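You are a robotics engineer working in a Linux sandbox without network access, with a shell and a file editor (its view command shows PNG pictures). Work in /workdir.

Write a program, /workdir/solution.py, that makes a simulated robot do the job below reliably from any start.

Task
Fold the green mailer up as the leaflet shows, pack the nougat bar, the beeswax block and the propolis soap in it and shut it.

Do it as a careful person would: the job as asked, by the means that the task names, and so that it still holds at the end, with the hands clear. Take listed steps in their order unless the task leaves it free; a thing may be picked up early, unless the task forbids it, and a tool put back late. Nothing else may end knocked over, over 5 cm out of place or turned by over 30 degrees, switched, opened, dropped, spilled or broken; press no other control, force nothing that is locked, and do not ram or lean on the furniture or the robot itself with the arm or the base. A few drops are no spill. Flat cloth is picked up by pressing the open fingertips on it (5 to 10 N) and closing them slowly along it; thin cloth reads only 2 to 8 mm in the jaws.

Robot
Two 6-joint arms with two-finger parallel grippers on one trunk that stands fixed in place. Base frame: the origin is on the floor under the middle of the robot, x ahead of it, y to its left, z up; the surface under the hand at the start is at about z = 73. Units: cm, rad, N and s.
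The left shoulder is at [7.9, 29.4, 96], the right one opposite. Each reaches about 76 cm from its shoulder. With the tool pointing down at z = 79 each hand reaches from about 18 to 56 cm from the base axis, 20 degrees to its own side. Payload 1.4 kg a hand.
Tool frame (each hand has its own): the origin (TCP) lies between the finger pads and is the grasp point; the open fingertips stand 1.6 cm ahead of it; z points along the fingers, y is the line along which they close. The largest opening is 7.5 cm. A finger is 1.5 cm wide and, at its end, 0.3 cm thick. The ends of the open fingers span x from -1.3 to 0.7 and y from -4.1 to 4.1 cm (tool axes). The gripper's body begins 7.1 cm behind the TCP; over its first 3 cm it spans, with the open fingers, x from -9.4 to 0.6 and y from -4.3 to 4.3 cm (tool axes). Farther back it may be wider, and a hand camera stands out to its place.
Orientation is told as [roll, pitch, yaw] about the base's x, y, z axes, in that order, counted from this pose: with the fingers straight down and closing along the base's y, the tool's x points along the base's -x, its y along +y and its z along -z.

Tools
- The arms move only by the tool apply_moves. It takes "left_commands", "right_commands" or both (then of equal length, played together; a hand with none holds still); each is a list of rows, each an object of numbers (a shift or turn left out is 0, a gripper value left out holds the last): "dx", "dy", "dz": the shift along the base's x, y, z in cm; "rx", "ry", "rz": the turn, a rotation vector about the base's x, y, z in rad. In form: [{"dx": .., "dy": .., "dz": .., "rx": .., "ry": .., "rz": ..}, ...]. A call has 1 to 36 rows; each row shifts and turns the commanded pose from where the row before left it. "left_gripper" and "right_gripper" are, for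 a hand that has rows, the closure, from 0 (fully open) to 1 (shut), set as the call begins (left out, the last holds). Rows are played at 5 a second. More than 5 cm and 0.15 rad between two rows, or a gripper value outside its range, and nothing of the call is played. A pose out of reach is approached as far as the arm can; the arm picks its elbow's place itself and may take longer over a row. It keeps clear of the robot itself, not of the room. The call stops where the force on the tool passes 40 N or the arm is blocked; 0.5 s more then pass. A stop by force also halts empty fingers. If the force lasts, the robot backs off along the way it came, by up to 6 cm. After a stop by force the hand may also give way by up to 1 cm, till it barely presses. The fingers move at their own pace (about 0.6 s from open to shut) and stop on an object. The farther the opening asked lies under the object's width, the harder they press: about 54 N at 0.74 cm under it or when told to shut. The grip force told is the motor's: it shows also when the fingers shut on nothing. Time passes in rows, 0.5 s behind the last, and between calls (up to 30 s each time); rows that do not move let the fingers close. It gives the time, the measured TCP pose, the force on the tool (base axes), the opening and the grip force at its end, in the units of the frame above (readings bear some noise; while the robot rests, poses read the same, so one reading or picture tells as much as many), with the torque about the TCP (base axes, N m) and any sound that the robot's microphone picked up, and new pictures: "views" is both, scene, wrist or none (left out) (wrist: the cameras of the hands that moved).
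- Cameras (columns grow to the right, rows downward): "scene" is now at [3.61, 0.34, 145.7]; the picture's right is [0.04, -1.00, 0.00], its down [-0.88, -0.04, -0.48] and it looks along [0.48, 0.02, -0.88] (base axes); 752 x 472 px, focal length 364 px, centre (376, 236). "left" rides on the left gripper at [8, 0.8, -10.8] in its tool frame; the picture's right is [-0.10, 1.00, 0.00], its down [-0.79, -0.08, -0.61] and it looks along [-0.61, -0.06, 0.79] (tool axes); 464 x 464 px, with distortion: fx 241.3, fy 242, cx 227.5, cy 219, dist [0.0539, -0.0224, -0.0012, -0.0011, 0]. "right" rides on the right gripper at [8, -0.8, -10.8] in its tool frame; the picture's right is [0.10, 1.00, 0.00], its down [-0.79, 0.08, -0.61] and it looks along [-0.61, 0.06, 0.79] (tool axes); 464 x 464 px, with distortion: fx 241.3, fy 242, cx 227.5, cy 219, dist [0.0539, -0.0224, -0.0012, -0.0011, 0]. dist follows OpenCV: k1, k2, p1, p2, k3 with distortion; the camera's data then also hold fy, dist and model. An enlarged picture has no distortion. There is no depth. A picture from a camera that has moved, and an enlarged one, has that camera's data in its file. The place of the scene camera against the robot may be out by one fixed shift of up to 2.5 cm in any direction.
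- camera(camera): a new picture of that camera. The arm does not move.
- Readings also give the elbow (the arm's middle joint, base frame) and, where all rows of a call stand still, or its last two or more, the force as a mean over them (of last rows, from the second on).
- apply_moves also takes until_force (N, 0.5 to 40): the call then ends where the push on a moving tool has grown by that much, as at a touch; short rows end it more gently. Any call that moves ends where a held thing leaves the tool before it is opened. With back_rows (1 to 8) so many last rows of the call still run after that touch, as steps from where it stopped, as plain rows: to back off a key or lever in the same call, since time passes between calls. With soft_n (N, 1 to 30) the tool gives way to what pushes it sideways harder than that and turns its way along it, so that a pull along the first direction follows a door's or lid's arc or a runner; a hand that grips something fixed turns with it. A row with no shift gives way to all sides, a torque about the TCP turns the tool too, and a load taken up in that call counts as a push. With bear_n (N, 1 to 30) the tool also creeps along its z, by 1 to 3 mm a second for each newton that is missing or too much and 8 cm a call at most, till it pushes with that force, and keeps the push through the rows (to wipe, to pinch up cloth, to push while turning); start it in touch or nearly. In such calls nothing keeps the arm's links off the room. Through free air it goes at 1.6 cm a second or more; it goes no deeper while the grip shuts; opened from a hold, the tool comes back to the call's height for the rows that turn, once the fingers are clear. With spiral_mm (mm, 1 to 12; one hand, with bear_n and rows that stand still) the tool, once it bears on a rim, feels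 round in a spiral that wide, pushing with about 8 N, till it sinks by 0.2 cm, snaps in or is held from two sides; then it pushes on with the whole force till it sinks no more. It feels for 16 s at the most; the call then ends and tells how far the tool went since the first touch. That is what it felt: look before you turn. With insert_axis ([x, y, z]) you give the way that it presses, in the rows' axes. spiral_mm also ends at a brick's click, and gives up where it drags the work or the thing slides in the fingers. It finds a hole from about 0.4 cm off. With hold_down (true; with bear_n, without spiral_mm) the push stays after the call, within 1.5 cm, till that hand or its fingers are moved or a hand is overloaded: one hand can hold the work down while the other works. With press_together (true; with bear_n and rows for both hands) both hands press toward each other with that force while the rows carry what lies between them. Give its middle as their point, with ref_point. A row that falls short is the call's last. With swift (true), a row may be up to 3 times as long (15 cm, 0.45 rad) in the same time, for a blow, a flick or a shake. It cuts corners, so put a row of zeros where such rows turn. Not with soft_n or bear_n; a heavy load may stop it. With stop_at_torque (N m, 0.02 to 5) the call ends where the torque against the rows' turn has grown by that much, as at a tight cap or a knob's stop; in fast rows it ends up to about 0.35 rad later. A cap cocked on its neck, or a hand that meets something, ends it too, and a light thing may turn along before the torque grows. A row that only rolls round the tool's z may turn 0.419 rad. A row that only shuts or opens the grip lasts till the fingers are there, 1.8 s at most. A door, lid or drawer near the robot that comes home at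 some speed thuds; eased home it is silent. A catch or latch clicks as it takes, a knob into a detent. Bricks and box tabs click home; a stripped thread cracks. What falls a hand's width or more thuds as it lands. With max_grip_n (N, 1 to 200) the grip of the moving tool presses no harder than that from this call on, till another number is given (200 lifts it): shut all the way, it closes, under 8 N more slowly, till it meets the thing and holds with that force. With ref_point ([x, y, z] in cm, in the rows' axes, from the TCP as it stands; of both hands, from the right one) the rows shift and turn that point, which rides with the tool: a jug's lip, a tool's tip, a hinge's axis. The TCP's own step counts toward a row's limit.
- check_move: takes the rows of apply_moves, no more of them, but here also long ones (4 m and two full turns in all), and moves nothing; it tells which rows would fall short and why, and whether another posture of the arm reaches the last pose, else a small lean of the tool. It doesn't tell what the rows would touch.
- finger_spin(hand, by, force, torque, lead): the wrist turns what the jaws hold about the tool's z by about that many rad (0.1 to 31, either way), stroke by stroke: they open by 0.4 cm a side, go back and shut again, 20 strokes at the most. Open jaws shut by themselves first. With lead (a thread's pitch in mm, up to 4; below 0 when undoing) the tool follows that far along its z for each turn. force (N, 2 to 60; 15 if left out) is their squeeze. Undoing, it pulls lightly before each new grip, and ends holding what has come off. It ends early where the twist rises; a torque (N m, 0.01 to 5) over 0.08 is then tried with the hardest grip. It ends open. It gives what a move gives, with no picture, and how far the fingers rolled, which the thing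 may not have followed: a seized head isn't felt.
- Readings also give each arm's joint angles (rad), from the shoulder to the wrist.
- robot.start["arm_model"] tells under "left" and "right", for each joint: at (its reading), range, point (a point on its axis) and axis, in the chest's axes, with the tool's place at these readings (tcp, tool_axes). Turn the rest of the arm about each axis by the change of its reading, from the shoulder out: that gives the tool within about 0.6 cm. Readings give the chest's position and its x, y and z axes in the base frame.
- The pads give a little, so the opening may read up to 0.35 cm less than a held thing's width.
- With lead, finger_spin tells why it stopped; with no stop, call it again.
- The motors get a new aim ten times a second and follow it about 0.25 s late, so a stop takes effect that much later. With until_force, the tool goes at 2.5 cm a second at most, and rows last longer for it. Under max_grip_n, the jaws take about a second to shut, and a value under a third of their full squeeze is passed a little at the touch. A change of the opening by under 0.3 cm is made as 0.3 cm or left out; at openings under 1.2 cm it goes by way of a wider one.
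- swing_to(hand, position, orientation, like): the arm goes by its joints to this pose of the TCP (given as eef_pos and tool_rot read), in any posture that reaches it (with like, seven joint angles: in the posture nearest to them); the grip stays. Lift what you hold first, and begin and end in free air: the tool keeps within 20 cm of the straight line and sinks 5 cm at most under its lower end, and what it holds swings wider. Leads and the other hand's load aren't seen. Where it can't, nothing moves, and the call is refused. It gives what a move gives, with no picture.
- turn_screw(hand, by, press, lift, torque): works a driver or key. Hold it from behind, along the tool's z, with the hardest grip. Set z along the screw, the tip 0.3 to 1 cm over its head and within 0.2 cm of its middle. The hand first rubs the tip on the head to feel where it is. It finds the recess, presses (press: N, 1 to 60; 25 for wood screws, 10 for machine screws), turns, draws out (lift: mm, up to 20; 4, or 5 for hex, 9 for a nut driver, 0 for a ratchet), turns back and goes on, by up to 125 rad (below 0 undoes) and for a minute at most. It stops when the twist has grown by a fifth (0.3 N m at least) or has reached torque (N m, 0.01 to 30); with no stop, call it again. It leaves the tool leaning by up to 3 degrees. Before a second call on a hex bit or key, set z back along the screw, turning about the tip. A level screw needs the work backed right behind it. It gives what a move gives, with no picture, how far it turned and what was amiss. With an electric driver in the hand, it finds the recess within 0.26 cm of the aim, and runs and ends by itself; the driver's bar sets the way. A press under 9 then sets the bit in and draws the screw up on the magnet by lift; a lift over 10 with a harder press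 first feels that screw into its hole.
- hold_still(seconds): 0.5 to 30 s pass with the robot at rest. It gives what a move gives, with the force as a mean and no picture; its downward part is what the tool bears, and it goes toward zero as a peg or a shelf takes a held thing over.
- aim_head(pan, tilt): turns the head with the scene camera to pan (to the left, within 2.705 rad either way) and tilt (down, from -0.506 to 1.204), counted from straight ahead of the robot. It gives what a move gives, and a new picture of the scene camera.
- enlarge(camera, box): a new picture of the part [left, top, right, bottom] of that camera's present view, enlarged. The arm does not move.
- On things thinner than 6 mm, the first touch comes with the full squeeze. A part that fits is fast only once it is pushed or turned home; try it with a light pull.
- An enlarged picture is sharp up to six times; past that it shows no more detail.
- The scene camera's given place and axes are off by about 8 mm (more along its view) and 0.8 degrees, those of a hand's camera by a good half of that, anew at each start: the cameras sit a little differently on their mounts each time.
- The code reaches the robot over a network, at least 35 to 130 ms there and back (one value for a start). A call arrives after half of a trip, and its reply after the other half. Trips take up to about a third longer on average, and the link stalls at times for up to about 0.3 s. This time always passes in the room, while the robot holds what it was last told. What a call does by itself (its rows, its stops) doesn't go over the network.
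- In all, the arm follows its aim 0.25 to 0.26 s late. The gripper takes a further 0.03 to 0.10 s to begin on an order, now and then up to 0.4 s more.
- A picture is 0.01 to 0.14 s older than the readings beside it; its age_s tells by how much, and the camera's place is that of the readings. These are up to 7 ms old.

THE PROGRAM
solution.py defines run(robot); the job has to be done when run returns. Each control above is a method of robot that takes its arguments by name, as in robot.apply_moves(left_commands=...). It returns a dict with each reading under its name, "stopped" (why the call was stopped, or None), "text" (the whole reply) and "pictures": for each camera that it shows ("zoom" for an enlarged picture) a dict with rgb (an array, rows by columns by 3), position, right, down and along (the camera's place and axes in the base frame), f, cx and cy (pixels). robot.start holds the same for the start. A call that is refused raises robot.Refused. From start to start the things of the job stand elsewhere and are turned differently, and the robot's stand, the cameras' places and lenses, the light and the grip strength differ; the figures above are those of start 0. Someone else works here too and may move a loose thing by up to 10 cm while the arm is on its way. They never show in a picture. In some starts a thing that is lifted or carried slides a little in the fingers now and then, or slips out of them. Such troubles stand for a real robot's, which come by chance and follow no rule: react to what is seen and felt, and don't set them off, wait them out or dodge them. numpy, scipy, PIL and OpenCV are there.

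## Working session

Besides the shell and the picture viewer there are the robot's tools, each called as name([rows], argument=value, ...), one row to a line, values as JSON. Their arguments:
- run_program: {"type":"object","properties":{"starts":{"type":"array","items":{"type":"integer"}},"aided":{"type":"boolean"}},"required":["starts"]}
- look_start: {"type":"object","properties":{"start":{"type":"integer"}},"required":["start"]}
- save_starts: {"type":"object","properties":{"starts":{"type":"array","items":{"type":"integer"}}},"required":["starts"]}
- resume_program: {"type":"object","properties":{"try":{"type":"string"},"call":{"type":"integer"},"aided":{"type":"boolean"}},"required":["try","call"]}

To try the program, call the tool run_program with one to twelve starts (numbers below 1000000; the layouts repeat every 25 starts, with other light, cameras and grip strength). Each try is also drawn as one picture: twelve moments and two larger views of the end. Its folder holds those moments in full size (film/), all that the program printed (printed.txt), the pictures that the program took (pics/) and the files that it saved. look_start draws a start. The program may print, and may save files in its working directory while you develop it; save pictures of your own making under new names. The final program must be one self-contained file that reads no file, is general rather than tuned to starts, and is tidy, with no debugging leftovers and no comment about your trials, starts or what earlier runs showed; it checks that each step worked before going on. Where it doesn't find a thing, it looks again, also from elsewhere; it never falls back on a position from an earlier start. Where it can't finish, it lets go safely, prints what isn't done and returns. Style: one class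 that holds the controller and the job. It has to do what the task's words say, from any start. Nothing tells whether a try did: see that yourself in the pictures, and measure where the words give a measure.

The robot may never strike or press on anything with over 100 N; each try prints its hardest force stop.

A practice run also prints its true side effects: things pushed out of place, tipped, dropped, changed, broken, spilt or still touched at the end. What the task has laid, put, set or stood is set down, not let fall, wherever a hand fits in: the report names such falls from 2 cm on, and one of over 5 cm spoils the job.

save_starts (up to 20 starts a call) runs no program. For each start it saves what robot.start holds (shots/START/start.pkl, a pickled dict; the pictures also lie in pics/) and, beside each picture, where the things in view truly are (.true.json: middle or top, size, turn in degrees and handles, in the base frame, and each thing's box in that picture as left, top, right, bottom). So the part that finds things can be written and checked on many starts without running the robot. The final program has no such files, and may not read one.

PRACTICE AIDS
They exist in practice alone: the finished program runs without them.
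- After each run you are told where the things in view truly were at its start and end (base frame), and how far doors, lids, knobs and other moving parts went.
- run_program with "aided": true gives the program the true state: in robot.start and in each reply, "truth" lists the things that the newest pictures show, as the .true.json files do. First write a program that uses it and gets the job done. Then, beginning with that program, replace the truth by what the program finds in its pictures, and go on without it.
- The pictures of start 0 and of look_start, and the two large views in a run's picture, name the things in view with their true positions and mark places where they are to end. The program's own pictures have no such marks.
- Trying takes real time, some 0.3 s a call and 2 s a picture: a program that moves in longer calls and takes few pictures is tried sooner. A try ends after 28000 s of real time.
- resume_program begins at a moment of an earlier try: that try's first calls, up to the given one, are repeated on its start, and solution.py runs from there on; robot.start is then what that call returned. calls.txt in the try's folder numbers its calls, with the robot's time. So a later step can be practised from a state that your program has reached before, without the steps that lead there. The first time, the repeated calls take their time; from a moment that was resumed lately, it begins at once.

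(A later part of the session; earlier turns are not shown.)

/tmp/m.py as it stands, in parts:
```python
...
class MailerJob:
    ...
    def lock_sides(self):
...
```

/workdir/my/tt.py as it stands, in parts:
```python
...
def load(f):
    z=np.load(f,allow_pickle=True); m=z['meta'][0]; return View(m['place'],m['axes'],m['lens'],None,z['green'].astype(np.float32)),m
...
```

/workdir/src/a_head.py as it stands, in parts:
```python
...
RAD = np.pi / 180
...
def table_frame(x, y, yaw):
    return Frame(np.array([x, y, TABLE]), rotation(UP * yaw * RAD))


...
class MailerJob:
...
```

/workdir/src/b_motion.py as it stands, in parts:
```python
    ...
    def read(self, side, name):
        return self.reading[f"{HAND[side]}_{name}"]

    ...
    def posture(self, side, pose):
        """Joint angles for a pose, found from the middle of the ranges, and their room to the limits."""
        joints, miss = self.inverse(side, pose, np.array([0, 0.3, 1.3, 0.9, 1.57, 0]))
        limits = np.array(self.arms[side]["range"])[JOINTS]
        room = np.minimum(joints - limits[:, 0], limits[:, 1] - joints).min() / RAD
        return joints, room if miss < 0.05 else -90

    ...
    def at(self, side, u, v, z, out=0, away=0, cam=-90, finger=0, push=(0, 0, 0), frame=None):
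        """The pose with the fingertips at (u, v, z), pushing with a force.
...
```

run_program(starts=[100,103,105,107,118,112], aided=true)

```text
start 100: the program ran to its end; ended at 487 s after 343 calls; force stops 0; side effects: none; picture: runs/114_start100/film.png
truly, at the start (base frame, cm): green mailer middle [33.2, 1.4, 73.1], turned -114.0 degrees; nougat bar middle [45.2, 22.1, 73.8], turned -7.0 degrees; green mailer inside top [33.6, 1.3, 73.3], turned -114.0 degrees; beeswax block middle [60.1, 24.6, 73.8], turned -47.0 degrees; propolis soap middle [29.1, -28.7, 73.9], turned -76.0 degrees; green mailer left front ear middle [30.9, 13.3, 73.1], turned to -0.0 degrees (shut 90.0, open 0.0); green mailer left outer wall middle [37.5, 11.3, 73.1], turned to -0.0 degrees (shut 90.0, open 0.0); green mailer left wall top middle [38.6, 13.8, 73.1], turned to -0.0 degrees (shut 90.0, open 0.0); green mailer right wall top middle [27.8, -10.9, 73.1], turned to -0.0 degrees (shut 90.0, open 0.0); green mailer right outer wall middle [28.9, -8.4, 73.1], turned to -0.0 degrees (shut 90.0, open 0.0); green mailer left inner wall middle [39.7, 16.2, 73.1], turned to 0.0 degrees (shut 90.0, open 0.0); green mailer front wall middle [26.8, 4.3, 73.1], turned to 0.0 degrees (shut 90.0, open 0.0); green mailer right inner wall middle [26.7, -13.3, 73.1], turned to 0.0 degrees (shut 90.0, open 0.0); green mailer right front ear middle [22.9, -4.9, 73.1], turned to -0.0 degrees (shut 90.0, open 0.0); green mailer right back ear middle [35.5, -10.5, 73.1], turned to 0.0 degrees (shut 90.0, open 0.0); green mailer left back ear middle [43.5, 7.8, 73.1], turned to 0.0 degrees (shut 90.0, open 0.0)
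truly, at the end (base frame, cm): green mailer middle [40.4, -0.7, 73.1], turned -88.0 degrees; nougat bar middle [40.2, 48.1, 73.8], turned -16.0 degrees; green mailer inside top [40.8, -0.7, 73.3], turned -88.0 degrees; beeswax block middle [39.9, 36.1, 73.8], turned -14.0 degrees; propolis soap middle [39.7, -37.1, 73.9], turned -165.0 degrees; green mailer left lid wing middle [46.3, 8.3, 82.3], turned to -1.5 degrees (shut 90.0, open 0.0); green mailer right wall top middle [40.7, -8.7, 78.0], turned to 81.1 degrees (shut 90.0, open 0.0); green mailer right lid wing middle [46.8, -9.4, 82.3], turned to -1.4 degrees (shut 90.0, open 0.0); green mailer left wall top middle [40.2, 7.3, 78.0], turned to 83.1 degrees (shut 90.0, open 0.0); green mailer right outer wall middle [40.7, -9.0, 75.6], turned to 89.5 degrees (shut 90.0, open 0.0); green mailer right front ear middle [37.9, -8.8, 75.4], turned to 89.3 degrees (shut 90.0, open 0.0); green mailer left outer wall middle [40.2, 7.7, 75.6], turned to 89.4 degrees (shut 90.0, open 0.0); green mailer left front ear middle [37.5, 7.2, 75.4], turned to 89.3 degrees (shut 90.0, open 0.0); green mailer right inner wall middle [40.7, -8.3, 75.7], turned to 97.9 degrees (shut 90.0, open 0.0); green mailer left inner wall middle [40.2, 6.9, 75.7], turned to 96.0 degrees (shut 90.0, open 0.0); green mailer left back ear middle [43.0, 7.4, 75.4], turned to 89.3 degrees (shut 90.0, open 0.0)
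truly, parts that move: green mailer left front ear turns from 90 (shut) to 0 (open) degrees: -0 at the start, -11.4 to 140.6 on the way, 89.3 at the end; green mailer left outer wall turns from 90 (shut) to 0 (open) degrees: -0 at the start, -0 to 90.5 on the way, 89.4 at the end; green mailer left wall top turns from 90 (shut) to 0 (open) degrees: -0 at the start, -0 to 99 on the way, 83.1 at the end; green mailer right wall top turns from 90 (shut) to 0 (open) degrees: -0 at the start, -0 to 99.4 on the way, 81.1 at the end; green mailer right outer wall turns from 90 (shut) to 0 (open) degrees: -0 at the start, -0 to 90.5 on the way, 89.5 at the end; green mailer left inner wall turns from 90 (shut) to 0 (open) degrees: 0 at the start, 0 to 111.6 on the way, 96 at the end; green mailer front wall turns from 90 (shut) to 0 (open) degrees: 0 at the start, -0.2 to 141.1 on the way, 89.1 at the end; green mailer right inner wall turns from 90 (shut) to 0 (open) degrees: 0 at the start, 0 to 111.2 on the way, 97.9 at the end

start 103: the program ran to its end; ended at 528 s after 369 calls; force stops 0; side effects: none; picture: runs/114_start103/film.png
truly, at the start (base frame, cm): green mailer middle [38.0, -0.6, 73.1], turned -79.0 degrees; nougat bar middle [59.1, 16.4, 73.8], turned 119.0 degrees; green mailer inside top [38.3, -0.6, 73.3], turned -79.0 degrees; beeswax block middle [46.9, 19.9, 73.8], turned -128.0 degrees; propolis soap middle [57.5, -19.3, 73.9], turned 123.0 degrees; green mailer left inner wall middle [34.8, 15.2, 73.1], turned to 0.0 degrees (shut 90.0, open 0.0); green mailer left wall top middle [35.3, 12.6, 73.1], turned to -0.0 degrees (shut 90.0, open 0.0); green mailer left outer wall middle [35.8, 9.9, 73.1], turned to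 -0.0 degrees (shut 90.0, open 0.0); green mailer left back ear middle [42.8, 10.5, 73.1], turned to 0.0 degrees (shut 90.0, open 0.0); green mailer left front ear middle [29.2, 7.8, 73.1], turned to -0.0 degrees (shut 90.0, open 0.0); green mailer left lid wing middle [49.9, 10.8, 73.1], turned to 0.0 degrees (shut 90.0, open 0.0); green mailer front wall middle [31.1, -2.0, 73.1], turned to 0.0 degrees (shut 90.0, open 0.0); green mailer right front ear middle [33.1, -11.8, 73.1], turned to -0.0 degrees (shut 90.0, open 0.0); green mailer back wall middle [44.9, 0.8, 73.1], turned to -0.0 degrees (shut 90.0, open 0.0); green mailer right outer wall middle [40.1, -11.2, 73.1], turned to -0.0 degrees (shut 90.0, open 0.0); green mailer lid middle [51.6, 2.1, 73.1], turned to -0.0 degrees (shut 90.0, open 0.0)
truly, at the end (base frame, cm): green mailer middle [40.4, -1.0, 73.1], turned -88.0 degrees; nougat bar middle [40.6, 48.6, 73.8], turned 165.0 degrees; green mailer inside top [40.8, -1.0, 73.3], turned -88.0 degrees; beeswax block middle [40.9, 36.6, 73.8], turned 164.0 degrees; propolis soap middle [40.7, -36.8, 73.9], turned -165.0 degrees; green mailer left inner wall middle [39.9, 14.7, 75.9], turned to 1.3 degrees (shut 90.0, open 0.0); green mailer right inner wall middle [40.7, -12.9, 76.5], turned to 52.0 degrees (shut 90.0, open 0.0); green mailer right wall top middle [40.7, -14.1, 74.3], turned to 62.7 degrees (shut 90.0, open 0.0); green mailer left wall top middle [40.0, 12.2, 74.9], turned to 1.2 degrees (shut 90.0, open 0.0); green mailer right front ear middle [37.0, -9.7, 75.9], turned to 71.6 degrees (shut 90.0, open 0.0); green mailer right outer wall middle [40.7, -11.7, 73.5], turned to 9.4 degrees (shut 90.0, open 0.0); green mailer left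 outer wall middle [40.1, 9.6, 74.0], turned to 19.5 degrees (shut 90.0, open 0.0); green mailer left front ear middle [36.5, 7.5, 75.9], turned to 72.0 degrees (shut 90.0, open 0.0); green mailer right back ear middle [44.5, -9.5, 76.0], turned to 70.5 degrees (shut 90.0, open 0.0); green mailer left back ear middle [44.0, 7.9, 75.9], turned to 66.5 degrees (shut 90.0, open 0.0); green mailer left lid wing middle [49.6, 8.2, 81.0], turned to 0.1 degrees (shut 90.0, open 0.0)
truly, parts that move: green mailer left inner wall turns from 90 (shut) to 0 (open) degrees: 0 at the start, 0 to 7.3 on the way, 1.3 at the end; green mailer left wall top turns from 90 (shut) to 0 (open) degrees: -0 at the start, -0 to 8.5 on the way, 1.2 at the end; green mailer left outer wall turns from 90 (shut) to 0 (open) degrees: -0 at the start, -0 to 83.9 on the way, 19.5 at the end; green mailer left back ear turns from 90 (shut) to 0 (open) degrees: 0 at the start, -6.3 to 132.3 on the way, 66.5 at the end; green mailer left front ear turns from 90 (shut) to 0 (open) degrees: -0 at the start, -13.9 to 141.9 on the way, 72 at the end; green mailer left lid wing turns from 90 (shut) to 0 (open) degrees: 0 at the start, 0 to 0.1 on the way, 0.1 at the end; green mailer front wall turns from 90 (shut) to 0 (open) degrees: 0 at the start, 0 to 142 on the way, 71.5 at the end; green mailer right front ear turns from 90 (shut) to 0 (open) degrees: -0 at the start, -13.9 to 142.3 on the way, 71.6 at the end
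stopped: the right side wall did not click; not done: fold the mailer, pack the nougat bar, pack the beeswax block, pack the propolis soap, shut the mailer

start 105: the program ran to its end; ended at 459 s after 340 calls; force stops 0; side effects: none; picture: runs/114_start105/film.png
truly, at the start (base frame, cm): green mailer middle [28.6, 1.9, 73.1], turned -35.0 degrees; nougat bar middle [24.1, 32.1, 73.8], turned 110.0 degrees; green mailer inside top [28.8, 2.2, 73.3], turned -35.0 degrees; beeswax block middle [38.4, 32.1, 73.8], turned 17.0 degrees; propolis soap middle [19.1, -16.4, 73.9], turned 0.0 degrees; green mailer front wall middle [24.5, -3.8, 73.1], turned to 0.0 degrees (shut 90.0, open 0.0); green mailer right front ear middle [32.7, -9.5, 73.1], turned to -0.0 degrees (shut 90.0, open 0.0); green mailer back wall middle [32.6, 7.7, 73.1], turned to -0.0 degrees (shut 90.0, open 0.0); green mailer right outer wall middle [37.4, -4.3, 73.1], turned to -0.0 degrees (shut 90.0, open 0.0); green mailer left front ear middle [16.4, 2.0, 73.1], turned to -0.0 degrees (shut 90.0, open 0.0); green mailer left outer wall middle [19.8, 8.1, 73.1], turned to -0.0 degrees (shut 90.0, open 0.0); green mailer right wall top middle [39.6, -5.8, 73.1], turned to -0.0 degrees (shut 90.0, open 0.0); green mailer right back ear middle [40.7, 1.8, 73.1], turned to 0.0 degrees (shut 90.0, open 0.0); green mailer left wall top middle [17.5, 9.7, 73.1], turned to -0.0 degrees (shut 90.0, open 0.0); green mailer left back ear middle [24.4, 13.3, 73.1], turned to 0.0 degrees (shut 90.0, open 0.0); green mailer right inner wall middle [41.8, -7.3, 73.1], turned to 0.0 degrees (shut 90.0, open 0.0)
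truly, at the end (base frame, cm): green mailer middle [41.0, -0.3, 73.1], turned -90.0 degrees; nougat bar middle [40.6, 48.4, 73.8], turned 165.0 degrees; green mailer inside top [41.4, -0.3, 73.3], turned -90.0 degrees; beeswax block middle [40.8, 36.6, 73.8], turned -15.0 degrees; propolis soap middle [40.8, -36.5, 73.9], turned 14.0 degrees; green mailer right lid wing middle [47.2, -9.2, 82.3], turned to -1.5 degrees (shut 90.0, open 0.0); green mailer right wall top middle [41.0, -8.3, 78.0], turned to 80.8 degrees (shut 90.0, open 0.0); green mailer left lid wing middle [47.3, 8.6, 82.3], turned to -1.5 degrees (shut 90.0, open 0.0); green mailer left wall top middle [41.1, 7.7, 78.0], turned to 82.1 degrees (shut 90.0, open 0.0); green mailer right outer wall middle [41.0, -8.6, 75.6], turned to 89.5 degrees (shut 90.0, open 0.0); green mailer right front ear middle [38.3, -8.3, 75.4], turned to 89.3 degrees (shut 90.0, open 0.0); green mailer left outer wall middle [41.1, 8.1, 75.6], turned to 89.4 degrees (shut 90.0, open 0.0); green mailer right inner wall middle [41.0, -7.9, 75.7], turned to 98.2 degrees (shut 90.0, open 0.0); green mailer left inner wall middle [41.1, 7.4, 75.7], turned to 96.9 degrees (shut 90.0, open 0.0); green mailer right back ear middle [43.7, -8.3, 75.4], turned to 89.3 degrees (shut 90.0, open 0.0); green mailer left back ear middle [43.8, 7.7, 75.4], turned to 89.3 degrees (shut 90.0, open 0.0)
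truly, parts that move: green mailer front wall turns from 90 (shut) to 0 (open) degrees: 0 at the start, 0 to 142.3 on the way, 89.1 at the end; green mailer right front ear turns from 90 (shut) to 0 (open) degrees: -0 at the start, -14.6 to 145.7 on the way, 89.3 at the end; green mailer back wall turns from 90 (shut) to 0 (open) degrees: -0 at the start, -0 to 138.4 on the way, 89 at the end; green mailer right outer wall turns from 90 (shut) to 0 (open) degrees: -0 at the start, -0 to 90.5 on the way, 89.5 at the end; green mailer left front ear turns from 90 (shut) to 0 (open) degrees: -0 at the start, -14.6 to 148.2 on the way, 89.3 at the end; green mailer left outer wall turns from 90 (shut) to 0 (open) degrees: -0 at the start, -0 to 90.5 on the way, 89.4 at the end; green mailer right wall top turns from 90 (shut) to 0 (open) degrees: -0 at the start, -0.4 to 99.5 on the way, 80.8 at the end; green mailer right back ear turns from 90 (shut) to 0 (open) degrees: 0 at the start, -6.8 to 132.9 on the way, 89.3 at the end

start 107: the program ran to its end; ended at 646 s after 480 calls; force stops 0; side effects: none; picture: runs/114_start107/film.png
truly, at the start (base frame, cm): green mailer middle [55.6, 11.7, 73.1], turned 114.0 degrees; nougat bar middle [50.1, 41.1, 73.8], turned 12.0 degrees; green mailer inside top [55.2, 11.6, 73.3], turned 114.0 degrees; beeswax block middle [39.9, 31.5, 73.8], turned 146.0 degrees; propolis soap middle [44.3, -8.9, 73.9], turned -162.0 degrees; green mailer tuck flap middle [36.8, 3.5, 73.1], turned to -0.0 degrees (shut 90.0, open 0.0); green mailer lid middle [42.8, 6.1, 73.1], turned to -0.0 degrees (shut 90.0, open 0.0); green mailer left lid wing middle [46.3, -2.0, 73.1], turned to 0.0 degrees (shut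 90.0, open 0.0); green mailer right lid wing middle [39.2, 14.3, 73.1], turned to 0.0 degrees (shut 90.0, open 0.0); green mailer back wall middle [49.1, 8.9, 73.1], turned to -0.0 degrees (shut 90.0, open 0.0); green mailer right back ear middle [45.3, 18.1, 73.1], turned to 0.0 degrees (shut 90.0, open 0.0); green mailer right inner wall middle [49.1, 26.5, 73.1], turned to 0.0 degrees (shut 90.0, open 0.0); green mailer left back ear middle [53.3, -0.2, 73.1], turned to 0.0 degrees (shut 90.0, open 0.0); green mailer right wall top middle [50.2, 24.1, 73.1], turned to -0.0 degrees (shut 90.0, open 0.0); green mailer right outer wall middle [51.3, 21.6, 73.1], turned to -0.0 degrees (shut 90.0, open 0.0); green mailer left outer wall middle [59.9, 1.9, 73.1], turned to -0.0 degrees (shut 90.0, open 0.0)
truly, at the end (base frame, cm): green mailer middle [42.6, 2.7, 73.1], turned -91.0 degrees; nougat bar middle [50.1, 41.1, 73.8], turned 12.0 degrees; green mailer inside top [43.0, 2.7, 73.3], turned -91.0 degrees; beeswax block middle [38.9, 36.9, 73.8], turned 165.0 degrees; propolis soap middle [39.7, -36.1, 73.9], turned -164.0 degrees; green mailer left inner wall middle [42.7, 18.6, 75.0], turned to 1.1 degrees (shut 90.0, open 0.0); green mailer right inner wall middle [42.4, -12.3, 77.2], turned to 1.2 degrees (shut 90.0, open 0.0); green mailer left wall top middle [42.7, 16.0, 74.3], turned to 1.0 degrees (shut 90.0, open 0.0); green mailer left front ear middle [38.8, 11.8, 75.8], turned to 56.0 degrees (shut 90.0, open 0.0); green mailer left outer wall middle [42.7, 13.4, 73.7], turned to 12.8 degrees (shut 90.0, open 0.0); green mailer right wall top middle [42.5, -10.1, 75.7], turned to 1.1 degrees (shut 90.0, open 0.0); green mailer left back ear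 middle [46.5, 11.4, 75.9], turned to 66.1 degrees (shut 90.0, open 0.0); green mailer left lid wing middle [52.1, 11.5, 81.1], turned to 0.0 degrees (shut 90.0, open 0.0); green mailer right outer wall middle [42.5, -7.7, 74.4], turned to 30.2 degrees (shut 90.0, open 0.0); green mailer right front ear middle [38.8, -5.9, 75.9], turned to 71.2 degrees (shut 90.0, open 0.0); green mailer right back ear middle [46.3, -6.1, 75.9], turned to 68.7 degrees (shut 90.0, open 0.0)
truly, parts that move: green mailer tuck flap turns from 90 (shut) to 0 (open) degrees: -0 at the start, -0.1 to 1.3 on the way, 1.1 at the end; green mailer lid turns from 90 (shut) to 0 (open) degrees: -0 at the start, -41 to 2.4 on the way, -17.6 at the end; green mailer left lid wing turns from 90 (shut) to 0 (open) degrees: 0 at the start, 0 to 0 on the way, 0 at the end; green mailer right lid wing turns from 90 (shut) to 0 (open) degrees: 0 at the start, -0.2 to 0.1 on the way, -0.2 at the end; green mailer back wall turns from 90 (shut) to 0 (open) degrees: -0 at the start, -0 to 138.7 on the way, 67.7 at the end; green mailer right back ear turns from 90 (shut) to 0 (open) degrees: 0 at the start, -7.3 to 136.9 on the way, 68.7 at the end; green mailer right inner wall turns from 90 (shut) to 0 (open) degrees: 0 at the start, 0 to 7.4 on the way, 1.2 at the end; green mailer left back ear turns from 90 (shut) to 0 (open) degrees: 0 at the start, -7.3 to 131.7 on the way, 66.1 at the end
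trying again: the walls do not stand upright
trying again: the walls do not stand upright
trying again: the walls do not stand upright
trying again: the walls do not stand upright
trying again: the walls do not stand upright
stopped: a step did not work after several tries; not done: fold the mailer, pack the nougat bar, pack the beeswax block, pack the propolis soap, shut the mailer

start 118: the program ran to its end; ended at 485 s after 331 calls; force stops 1, the hardest at 42 N; side effects: none; picture: runs/114_start118/film.png
truly, at the start (base frame, cm): green mailer middle [47.8, -5.4, 73.1], turned 9.0 degrees; nougat bar middle [63.6, 17.9, 73.8], turned -167.0 degrees; green mailer inside top [47.7, -5.0, 73.3], turned 9.0 degrees; beeswax block middle [50.0, 23.9, 73.8], turned -156.0 degrees; propolis soap middle [42.7, -33.5, 73.9], turned 118.0 degrees; green mailer left front ear middle [38.9, -13.7, 73.1], turned to -0.0 degrees (shut 90.0, open 0.0); green mailer left wall top middle [34.4, -7.4, 73.1], turned to -0.0 degrees (shut 90.0, open 0.0); green mailer left outer wall middle [37.1, -7.0, 73.1], turned to -0.0 degrees (shut 90.0, open 0.0); green mailer left inner wall middle [31.8, -7.8, 73.1], turned to 0.0 degrees (shut 90.0, open 0.0); green mailer front wall middle [48.8, -12.4, 73.1], turned to 0.0 degrees (shut 90.0, open 0.0); green mailer left back ear middle [36.9, -0.1, 73.1], turned to 0.0 degrees (shut 90.0, open 0.0); green mailer back wall middle [46.7, 1.6, 73.1], turned to -0.0 degrees (shut 90.0, open 0.0); green mailer left lid wing middle [36.9, 7.1, 73.1], turned to 0.0 degrees (shut 90.0, open 0.0); green mailer right front ear middle [58.6, -10.8, 73.1], turned to -0.0 degrees (shut 90.0, open 0.0); green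 mailer right outer wall middle [58.4, -3.8, 73.1], turned to -0.0 degrees (shut 90.0, open 0.0); green mailer lid middle [45.7, 8.4, 73.1], turned to -0.0 degrees (shut 90.0, open 0.0)
truly, at the end (base frame, cm): green mailer middle [39.1, -0.9, 73.1], turned -91.0 degrees; nougat bar middle [40.3, 47.9, 73.8], turned 164.0 degrees; green mailer inside top [39.5, -0.9, 73.3], turned -91.0 degrees; beeswax block middle [40.1, 36.1, 73.8], turned 164.0 degrees; propolis soap middle [39.2, -37.2, 73.9], turned -166.0 degrees; green mailer right lid wing middle [45.3, -9.9, 82.2], turned to -1.5 degrees (shut 90.0, open 0.0); green mailer left lid wing middle [45.7, 7.8, 82.2], turned to -1.5 degrees (shut 90.0, open 0.0); green mailer right wall top middle [39.0, -8.9, 78.0], turned to 82.9 degrees (shut 90.0, open 0.0); green mailer left wall top middle [39.3, 7.1, 78.0], turned to 83.4 degrees (shut 90.0, open 0.0); green mailer right outer wall middle [39.0, -9.3, 75.6], turned to 89.4 degrees (shut 90.0, open 0.0); green mailer left outer wall middle [39.3, 7.4, 75.6], turned to 89.4 degrees (shut 90.0, open 0.0); green mailer right front ear middle [36.3, -8.9, 75.4], turned to 89.3 degrees (shut 90.0, open 0.0); green mailer left front ear middle [36.6, 7.1, 75.4], turned to 89.3 degrees (shut 90.0, open 0.0); green mailer right inner wall middle [39.0, -8.6, 75.7], turned to 96.2 degrees (shut 90.0, open 0.0); green mailer left inner wall middle [39.3, 6.7, 75.7], turned to 95.7 degrees (shut 90.0, open 0.0); green mailer right back ear middle [41.7, -9.0, 75.4], turned to 89.3 degrees (shut 90.0, open 0.0)
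truly, parts that move: green mailer left front ear turns from 90 (shut) to 0 (open) degrees: -0 at the start, -13.8 to 143.5 on the way, 89.3 at the end; green mailer left wall top turns from 90 (shut) to 0 (open) degrees: -0 at the start, -0 to 99 on the way, 83.4 at the end; green mailer left outer wall turns from 90 (shut) to 0 (open) degrees: -0 at the start, -0 to 90.5 on the way, 89.4 at the end; green mailer left inner wall turns from 90 (shut) to 0 (open) degrees: 0 at the start, 0 to 111.7 on the way, 95.7 at the end; green mailer front wall turns from 90 (shut) to 0 (open) degrees: 0 at the start, 0 to 141.8 on the way, 89.1 at the end; green mailer left back ear turns from 90 (shut) to 0 (open) degrees: 0 at the start, -6.3 to 142.8 on the way, 89.3 at the end; green mailer back wall turns from 90 (shut) to 0 (open) degrees: -0 at the start, -0 to 138.3 on the way, 89.1 at the end; green mailer left lid wing turns from 90 (shut) to 0 (open) degrees: 0 at the start, -1.5 to 0.2 on the way, -1.5 at the end
trying again: a move was stopped (stopped in row 4 (right hand): the force on the tool passed its limit at 42 N (the readings are from after the stop); the commanded pose is now the measured one)

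start 112: the program ran to its end; ended at 570 s after 403 calls; force stops 0; side effects: none; picture: runs/114_start112/film.png
truly, at the start (base frame, cm): green mailer middle [37.1, -4.5, 73.1], turned -70.0 degrees; nougat bar middle [45.1, 19.5, 73.8], turned -27.0 degrees; green mailer inside top [37.5, -4.4, 73.3], turned -70.0 degrees; beeswax block middle [32.7, 28.7, 73.8], turned -93.0 degrees; propolis soap middle [51.4, -26.0, 73.9], turned -44.0 degrees; green mailer right front ear middle [34.0, -16.2, 73.1], turned to -0.0 degrees (shut 90.0, open 0.0); green mailer right outer wall middle [40.8, -14.6, 73.1], turned to -0.0 degrees (shut 90.0, open 0.0); green mailer right wall top middle [41.7, -17.2, 73.1], turned to -0.0 degrees (shut 90.0, open 0.0); green mailer right inner wall middle [42.6, -19.7, 73.1], turned to 0.0 degrees (shut 90.0, open 0.0); green mailer front wall middle [30.5, -6.9, 73.1], turned to 0.0 degrees (shut 90.0, open 0.0); green mailer right back ear middle [47.0, -11.5, 73.1], turned to 0.0 degrees (shut 90.0, open 0.0); green mailer back wall middle [43.7, -2.1, 73.1], turned to -0.0 degrees (shut 90.0, open 0.0); green mailer left inner wall middle [31.6, 10.7, 73.1], turned to 0.0 degrees (shut 90.0, open 0.0); green mailer left wall top middle [32.5, 8.2, 73.1], turned to -0.0 degrees (shut 90.0, open 0.0); green mailer right lid wing middle [53.3, -8.1, 73.1], turned to 0.0 degrees (shut 90.0, open 0.0); green mailer left outer wall middle [33.4, 5.6, 73.1], turned to -0.0 degrees (shut 90.0, open 0.0)
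truly, at the end (base frame, cm): green mailer middle [41.9, 0.3, 73.1], turned -90.0 degrees; nougat bar middle [39.6, 48.9, 73.8], turned -14.0 degrees; green mailer inside top [42.3, 0.3, 73.3], turned -90.0 degrees; beeswax block middle [40.2, 36.7, 73.8], turned -15.0 degrees; propolis soap middle [40.8, -36.5, 73.9], turned 15.0 degrees; green mailer right wall top middle [41.9, -7.8, 78.0], turned to 84.1 degrees (shut 90.0, open 0.0); green mailer right lid wing middle [48.1, -8.6, 82.3], turned to -1.4 degrees (shut 90.0, open 0.0); green mailer left wall top middle [41.8, 8.3, 78.0], turned to 82.6 degrees (shut 90.0, open 0.0); green mailer left lid wing middle [47.9, 9.2, 82.3], turned to -1.5 degrees (shut 90.0, open 0.0); green mailer right outer wall middle [41.9, -8.1, 75.6], turned to 89.4 degrees (shut 90.0, open 0.0); green mailer right front ear middle [39.2, -7.8, 75.4], turned to 89.3 degrees (shut 90.0, open 0.0); green mailer left outer wall middle [41.8, 8.6, 75.6], turned to 89.4 degrees (shut 90.0, open 0.0); green mailer left front ear middle [39.1, 8.3, 75.4], turned to 89.3 degrees (shut 90.0, open 0.0); green mailer right inner wall middle [41.9, -7.4, 75.7], turned to 95.0 degrees (shut 90.0, open 0.0); green mailer left inner wall middle [41.8, 7.9, 75.7], turned to 96.5 degrees (shut 90.0, open 0.0); green mailer right back ear middle [44.6, -7.7, 75.4], turned to 89.3 degrees (shut 90.0, open 0.0)
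truly, parts that move: green mailer right front ear turns from 90 (shut) to 0 (open) degrees: -0 at the start, -14.1 to 134.4 on the way, 89.3 at the end; green mailer right outer wall turns from 90 (shut) to 0 (open) degrees: -0 at the start, -0 to 90.5 on the way, 89.4 at the end; green mailer right wall top turns from 90 (shut) to 0 (open) degrees: -0 at the start, -0 to 99.4 on the way, 84.1 at the end; green mailer right inner wall turns from 90 (shut) to 0 (open) degrees: 0 at the start, 0 to 111.4 on the way, 95 at the end; green mailer front wall turns from 90 (shut) to 0 (open) degrees: 0 at the start, 0 to 142.3 on the way, 89.1 at the end; green mailer right back ear turns from 90 (shut) to 0 (open) degrees: 0 at the start, -5.2 to 136.9 on the way, 89.3 at the end; green mailer back wall turns from 90 (shut) to 0 (open) degrees: -0 at the start, -0 to 137.7 on the way, 89.1 at the end; green mailer left inner wall turns from 90 (shut) to 0 (open) degrees: 0 at the start, -1.4 to 111.3 on the way, 96.5 at the end
trying again: the walls do not stand upright
```

```bash
cd /workdir && for r in 100 103 105 107 118 112; do echo "# $r $(grep -c DESYNC runs/114_start$r/log.txt)"; sed -n '/== lock_sides/,$p' runs/114_start$r/log.txt | grep -E "WALLS|heard|square_walls|LET|==" | sed 's/  WALLS //; s/square_walls:[0-9]* //; s/\[[-0-9.,]*\] [01].[0-9]* d\[[-0-9.,]*\]//' | cut -c1-75 | head -17 | paste -sd'|' ; done; grep -h DESYNC runs/114*/log.txt | cut -c1-80 | head -5
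```

```text
# 100 1
== lock_sides call 246 t 356.7|267 floor F=73.4 B=92.2 Rt=1.3 t 1|270 eased F=73.4 B=88.5 Rt=1.3 t 1| L274  F=73 B=85/88 Lfe(90/81) Lbe(90/82) Lo(40/18) Rbe(66/98)|286 floor F=91.5 B=89.5 Rt=1.3 t 0|289 eased F=91.0 B=89.1 Rt=1.3 t 0| L295  F=93/91 B=86/89 Lo(40/14)|305 rolled F=91.0 B=89.0 Rt=98.9 t 0|  heard click push_tab_home:1421|326 rolled F=88.8 B=86.9 Rt=81.7 t 0|  heard click push_tab_home:1421|== pack_goods call 342 t 486.7
# 103 2
== lock_sides call 246 t 365.0|258 floor F=75.4 B=90.8 Rt=1.4 t 0|261 eased F=75.4 B=87.2 Rt=1.4 t 0| L265  F=73/73 B=86/87 Lfe(90/81) Lo(39/21) Rbe(71/96)|277 floor F=93.1 B=88.7 Rt=1.3 t 0|280 eased F=91.6 B=88.0 Rt=1.3 t 1| L286  F=93/92 B=86/88 Lo(39/16) Ro(41/30)|296 rolled F=91.7 B=87.9 Rt=75.7 t 0|342 rolled F=91.8 B=88.2 Rt=98.9 t 0|357 rolled F=91.4 B=88.0 Rt=93.0 t 0| LET GO 362 Failure('the right side wall did not click')
# 105 0
== lock_sides call 252 t 347.2|263 floor F=74.5 B=93.2 Rt=1.4 t 0|266 eased F=74.5 B=89.6 Rt=1.4 t 0| L270  F=73/73 B=87/89 Lfe(90/80) Lo(41/8) Rbe(67/98)|283 floor F=90.9 B=91.0 Rt=1.3 t 0|286 eased F=88.1 B=89.8 Rt=1.3 t 1| L292  t1 F=89/88 B=88/90 Lo(41/14)|302 rolled F=88.5 B=90.1 Rt=98.9 t 0|  heard click push_tab_home:1421|323 rolled F=87.6 B=87.6 Rt=80.9 t 0|  heard click push_tab_home:1421|== pack_goods call 339 t 458.6
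# 107 13
== lock_sides call 230 t 326.8|241 floor F=73.6 B=92.7 Rt=1.3 t 1|244 eased F=73.6 B=88.9 Rt=1.3 t 1| L248  F=72 B=86/88 Lo(40/17) Rbe(69/97)|261 floor F=93.1 B=73.2 Rt=1.3 t 0|264 eased F=90.9 B=72.4 Rt=1.3 t 1| L270  F=91/90 B=65/68 Lbe(90/66) Lo(40/15) Ro(41/30)| LET GO 270 Failure('the walls do not stand upright')|288 floor F=73.6 B=93.2 Rt=1.2 t 1|291 eased F=73.6 B=89.2 Rt=1.2 t 1| L295  F=73 B=86/88 Lfe(90/73) Rbe(69/97)|308 floor F=91.8 B=88.8 Rt=1.2 t 0|311 eased F=86.7 B=88.8 Rt=1.2 t 0| L317  F=70/70 B=87/89 Lfe(90/56)| LET GO 317 Failure('the walls do not stand upright')|345 floor F=73.8 B=93.2 Rt=1.2 t 1|348 eased F=73.8 B=89.4 Rt=1.2 t 1
# 118 4
== lock_sides call 216 t 323.1| LET GO 227 Failure('a move was stopped (stopped in row 4 (right hand): the|255 floor F=75.2 B=93.2 Rt=1.3 t 0|258 eased F=75.2 B=89.2 Rt=1.3 t 0| L262  F=74/73 B=86/89 Lo(32/15) Rbe(65/97)|274 floor F=93.1 B=90.9 Rt=1.3 t 0|277 eased F=91.4 B=89.9 Rt=1.3 t 1| L283  t1 F=92/91 B=87/90 Lo(32/14)|293 rolled F=91.5 B=90.0 Rt=98.7 t 0|  heard click push_tab_home:1421|314 rolled F=89.0 B=87.6 Rt=83.4 t 0|  heard click push_tab_home:1421|== pack_goods call 330 t 484.8
# 112 1
== lock_sides call 234 t 340.1|255 floor F=73.8 B=92.9 Rt=1.3 t 1|258 eased F=73.8 B=89.4 Rt=1.3 t 1| L262  F=73/72 B=86/88 Lo(40/16) Rbe(68/98)|274 floor F=93.1 B=73.0 Rt=1.3 t 0|277 eased F=91.8 B=72.3 Rt=1.3 t 1| L283  t1 F=93/92 B=70/72 Lo(40/16) Ro(42/31)| LET GO 283 Failure('the walls do not stand upright')|327 floor F=73.8 B=92.8 Rt=1.1 t 0|330 eased F=73.7 B=89.3 Rt=1.1 t 0| L334  F=73/73 B=86/89 Lfe(90/82) Lo(40/16) Rbe(69/96)|346 floor F=89.7 B=90.8 Rt=1.1 t 0|349 eased F=88.7 B=90.0 Rt=1.1 t 1| L355  t1 F=89/89 B=87/90 Lo(40/17)|365 rolled F=88.8 B=90.1 Rt=98.9 t 0|  heard click push_tab_home:1421|386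 rolled F=86.7 B=87.6 Rt=84.9 t 0
  DESYNC 341 lock_sides:1452 right [0.49,0.26]
  DESYNC 229 fold:1320 right [0.5,0.44]
  DESYNC 365 let_go:1702 right [0.77,1.84]
  DESYNC 122 fold_front_wall:1156 left [0.68,0.35]
  DESYNC 158 face_front:1222 left [0.5,0.27]
```

```bash
cd /workdir
sed -n '/== lock_sides/,$p' runs/114_start107/log.txt | grep -vE "floor F=73|eased F=73|LET GO|take_front" | cut -c1-125 | sed -n 14,40p; grep -E " cal " runs/114_start107/log.txt | tail -1 | cut -c1-200;  sed -n '/== lock_sides/,/LET GO/p' runs/114_start118/log.txt | cut -c1-150
```

```text
  DESYNC 325 carry:1230 left [0.62,0.41]
 L334 carry:1234 [41.8,-0.1,270.0] 0.99 d[0.4,-0.3,-1.0]
 L352 square_walls:1376 [42.2,-0.2,268.6] 0.99 d[0.4,-0.4,-0.4] F=73/72 B=86/89 Lfe(90/56) Rbe(69/97)
  WALLS 364 floor F=93.2 B=88.9 Rt=1.2 t 0
  WALLS 367 eased F=90.6 B=89.5 Rt=1.2 t 0
 L373 square_walls:1386 [42.2,-0.2,270.3] 0.99 d[0.3,-0.4,-0.7] F=70/69 B=88/90 Lfe(90/55)
  DESYNC 379 let_go:1702 left [0.54,0.67]
 L380 repeat:1720 [42.1,0.6,269.1] 0.99 d[0.3,-0.4,-0.9] F=70 B=66 Lfe=56/56 Lbe=66/66 Lo=15/13 Rfe=71/71 Rbe=69/69 Ro=31/30
  WALLS 391 floor F=74.1 B=93.1 Rt=1.2 t 0
  WALLS 394 eased F=74.2 B=88.9 Rt=1.2 t 0
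 L398 square_walls:1376 [42.6,0.7,267.6] 0.99 d[0.4,-0.3,-1.4] F=73/72 B=86/88 Lfe(90/56)
  WALLS 410 floor F=93.2 B=88.4 Rt=1.2 t 0
  WALLS 413 eased F=90.4 B=88.9 Rt=1.2 t 0
 L419 square_walls:1386 [42.5,0.7,269.1] 0.98 d[0.3,-0.3,-0.9] F=71/69 B=87/89 Lfe(90/56)
  DESYNC 425 let_go:1702 left [0.56,0.35]
 L426 repeat:1720 [42.5,1.5,269.0] 0.99 d[0.3,-0.3,-1.0] F=70/69 B=66 Lfe=56/56 Lbe=66/66 Lo=14/13 Rfe=72/71 Rbe=69/69 Ro=31/
 L444 square_walls:1376 [42.9,1.4,267.5] 0.99 d[0.4,-0.4,-0.5] F=73/72 B=86/88 Lfe(90/56)
  WALLS 457 floor F=93.2 B=88.5 Rt=1.1 t 0
  WALLS 460 eased F=90.3 B=89.1 Rt=1.1 t 0
 L466 square_walls:1386 [42.9,1.4,268.8] 0.99 d[0.4,-0.4,-1.2] F=71/70 B=87/89 Lfe(90/55)
  DESYNC 472 let_go:1702 left [0.59,0.5]
 L473 repeat:1720 [43.0,2.3,268.6] 0.99 d[0.4,-0.4,-0.4] F=70/70 B=66 Lfe=56/56 Lbe=66/66 Lo=14/13 Rfe=73/71 Rbe=69/69 Ro=31/
  DESYNC 476 let_go:1702 left [0.61,0.24]
END 479 646.0 5
Lfe=56 Lbe=66 Lo=13 Lt=1 Li=1 Lw=0 Rfe=71 Rbe=69 Ro=30 Rt=1 Ri=1
 cal 11 1.3s [-1.4,-0.4,1.1,1.1,-0.5,-0.1] [1.4,-0.6,0.3,-2.7,2.5,2.2] touch [0.19,0.21,-0.0,0.1]
== lock_sides call 216 t 323.1
 L221 take_front_wall:1252 [41.4,-0.1,-88.8] 0.99 d[0.2,0.6,1.2] t1
  STOP 223 right_wall:1341 None ['row 2 (row 2: joint 4 at its end (1 is at the shoulder); short by 0.5 cm and 0.017 rad)']
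  STOP 224 right_wall:1341 None ['row 2 (row 2: joint 4 at its end (1 is at the shoulder); short by 0.9 cm and 0.017 rad)']
  STOP 225 right_wall:1341 None ['row 2 (row 2: joint 4 at its end (1 is at the shoulder); short by 0.6 cm and 0.017 rad)']
  limit right_wall:1341 right 3 0.4
  limit right_wall:1342 right 3 -1.2
  STOP 227 right_wall:1343 stopped in row 4 (right hand): the force on the tool passed its limit at 42 N (the readings are from after the stop); the c
 LET GO 227 Failure('a move was stopped (stopped in row 4 (right hand): the force on the tool passed its limit at 42 N (the readings are from after th
```

```bash
cd /workdir && cat my/plan_test.py | head -12; cat > my/room.py <<'E'
import sys,pickle,glob; sys.path.insert(0,'/tmp'); from m import *
class Rb: start=pickle.load(open(sorted(glob.glob('/workdir/shots/*/start.pkl'))[0],'rb'))
j=MailerJob(Rb)
def room(side,x,*w):
    j.frame=table_frame(x,0,-90); return round(j.posture(side,j.at(side,*w))[1])
E
python - <<'E'
exec(open('/workdir/my/room.py').read())
for x in (40,41.5,43):
    print(x,[(l,room(1,x,8.8,3.2+4*np.tan(l*RAD),7,3,l),room(1,x,8,3.2,3.6,0,l)) for l in (12,6,0,-5)],'start',room(1,x,12,1,10,10),room(1,x,12,1,9,10,-8),'roll',room(1,x,11.5,0,3.6,48,0,-90,-3),room(1,x,8.7,0,2.4,50,0),'catch',room(-1,x,9,.6,7,0,-45))
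E
```

```text
import sys,pickle,json,glob,time,numpy as np
sys.path.insert(0,'/tmp'); from m import *
class R: pass
for i in map(int,sys.argv[1:] or range(25)):
    r=R(); r.start=pickle.load(open(f'shots/{i}/start.pkl','rb')); j=MailerJob(r); j.reachable=lambda p:True
    t=json.load(open(glob.glob(f'shots/{i}/pics/*scene.true.json')[0])); L=[v for v in t.values() if isinstance(v,list)][0]; d={x['name']:x for x in L}
    m=d['green mailer']; j.box.update(x=m['centre'][0],y=m['centre'][1],yaw=m['yaw'])
    j.table_edge=np.vstack(j.outlines(j.box))[:,0].min(); j.home=np.clip(j.table_edge+7.5,38.5,41.5)
    for n in GOODS: j.goods[n]=Good(*d[n]['centre'][:2],d[n]['yaw'],GOODS[n][0])
    o=f'{i:2d} h{j.home:.1f}'; t0=time.time()
    for n in sorted(GOODS,key=lambda n:-abs(j.goods[n].y)):
        g=j.goods[n]
40 [(12, 5, 9), (6, 19, 22), (0, 30, 32), (-5, 38, 40)] start 35 48 roll 41 39 catch 43
41.5 [(12, -90, 0), (6, 14, 17), (0, 27, 29), (-5, 36, 38)] start 33 46 roll 41 39 catch 46
43 [(12, -90, -90), (6, 8, 12), (0, 23, 25), (-5, 33, 35)] start 30 44 roll 41 39 catch 49
```

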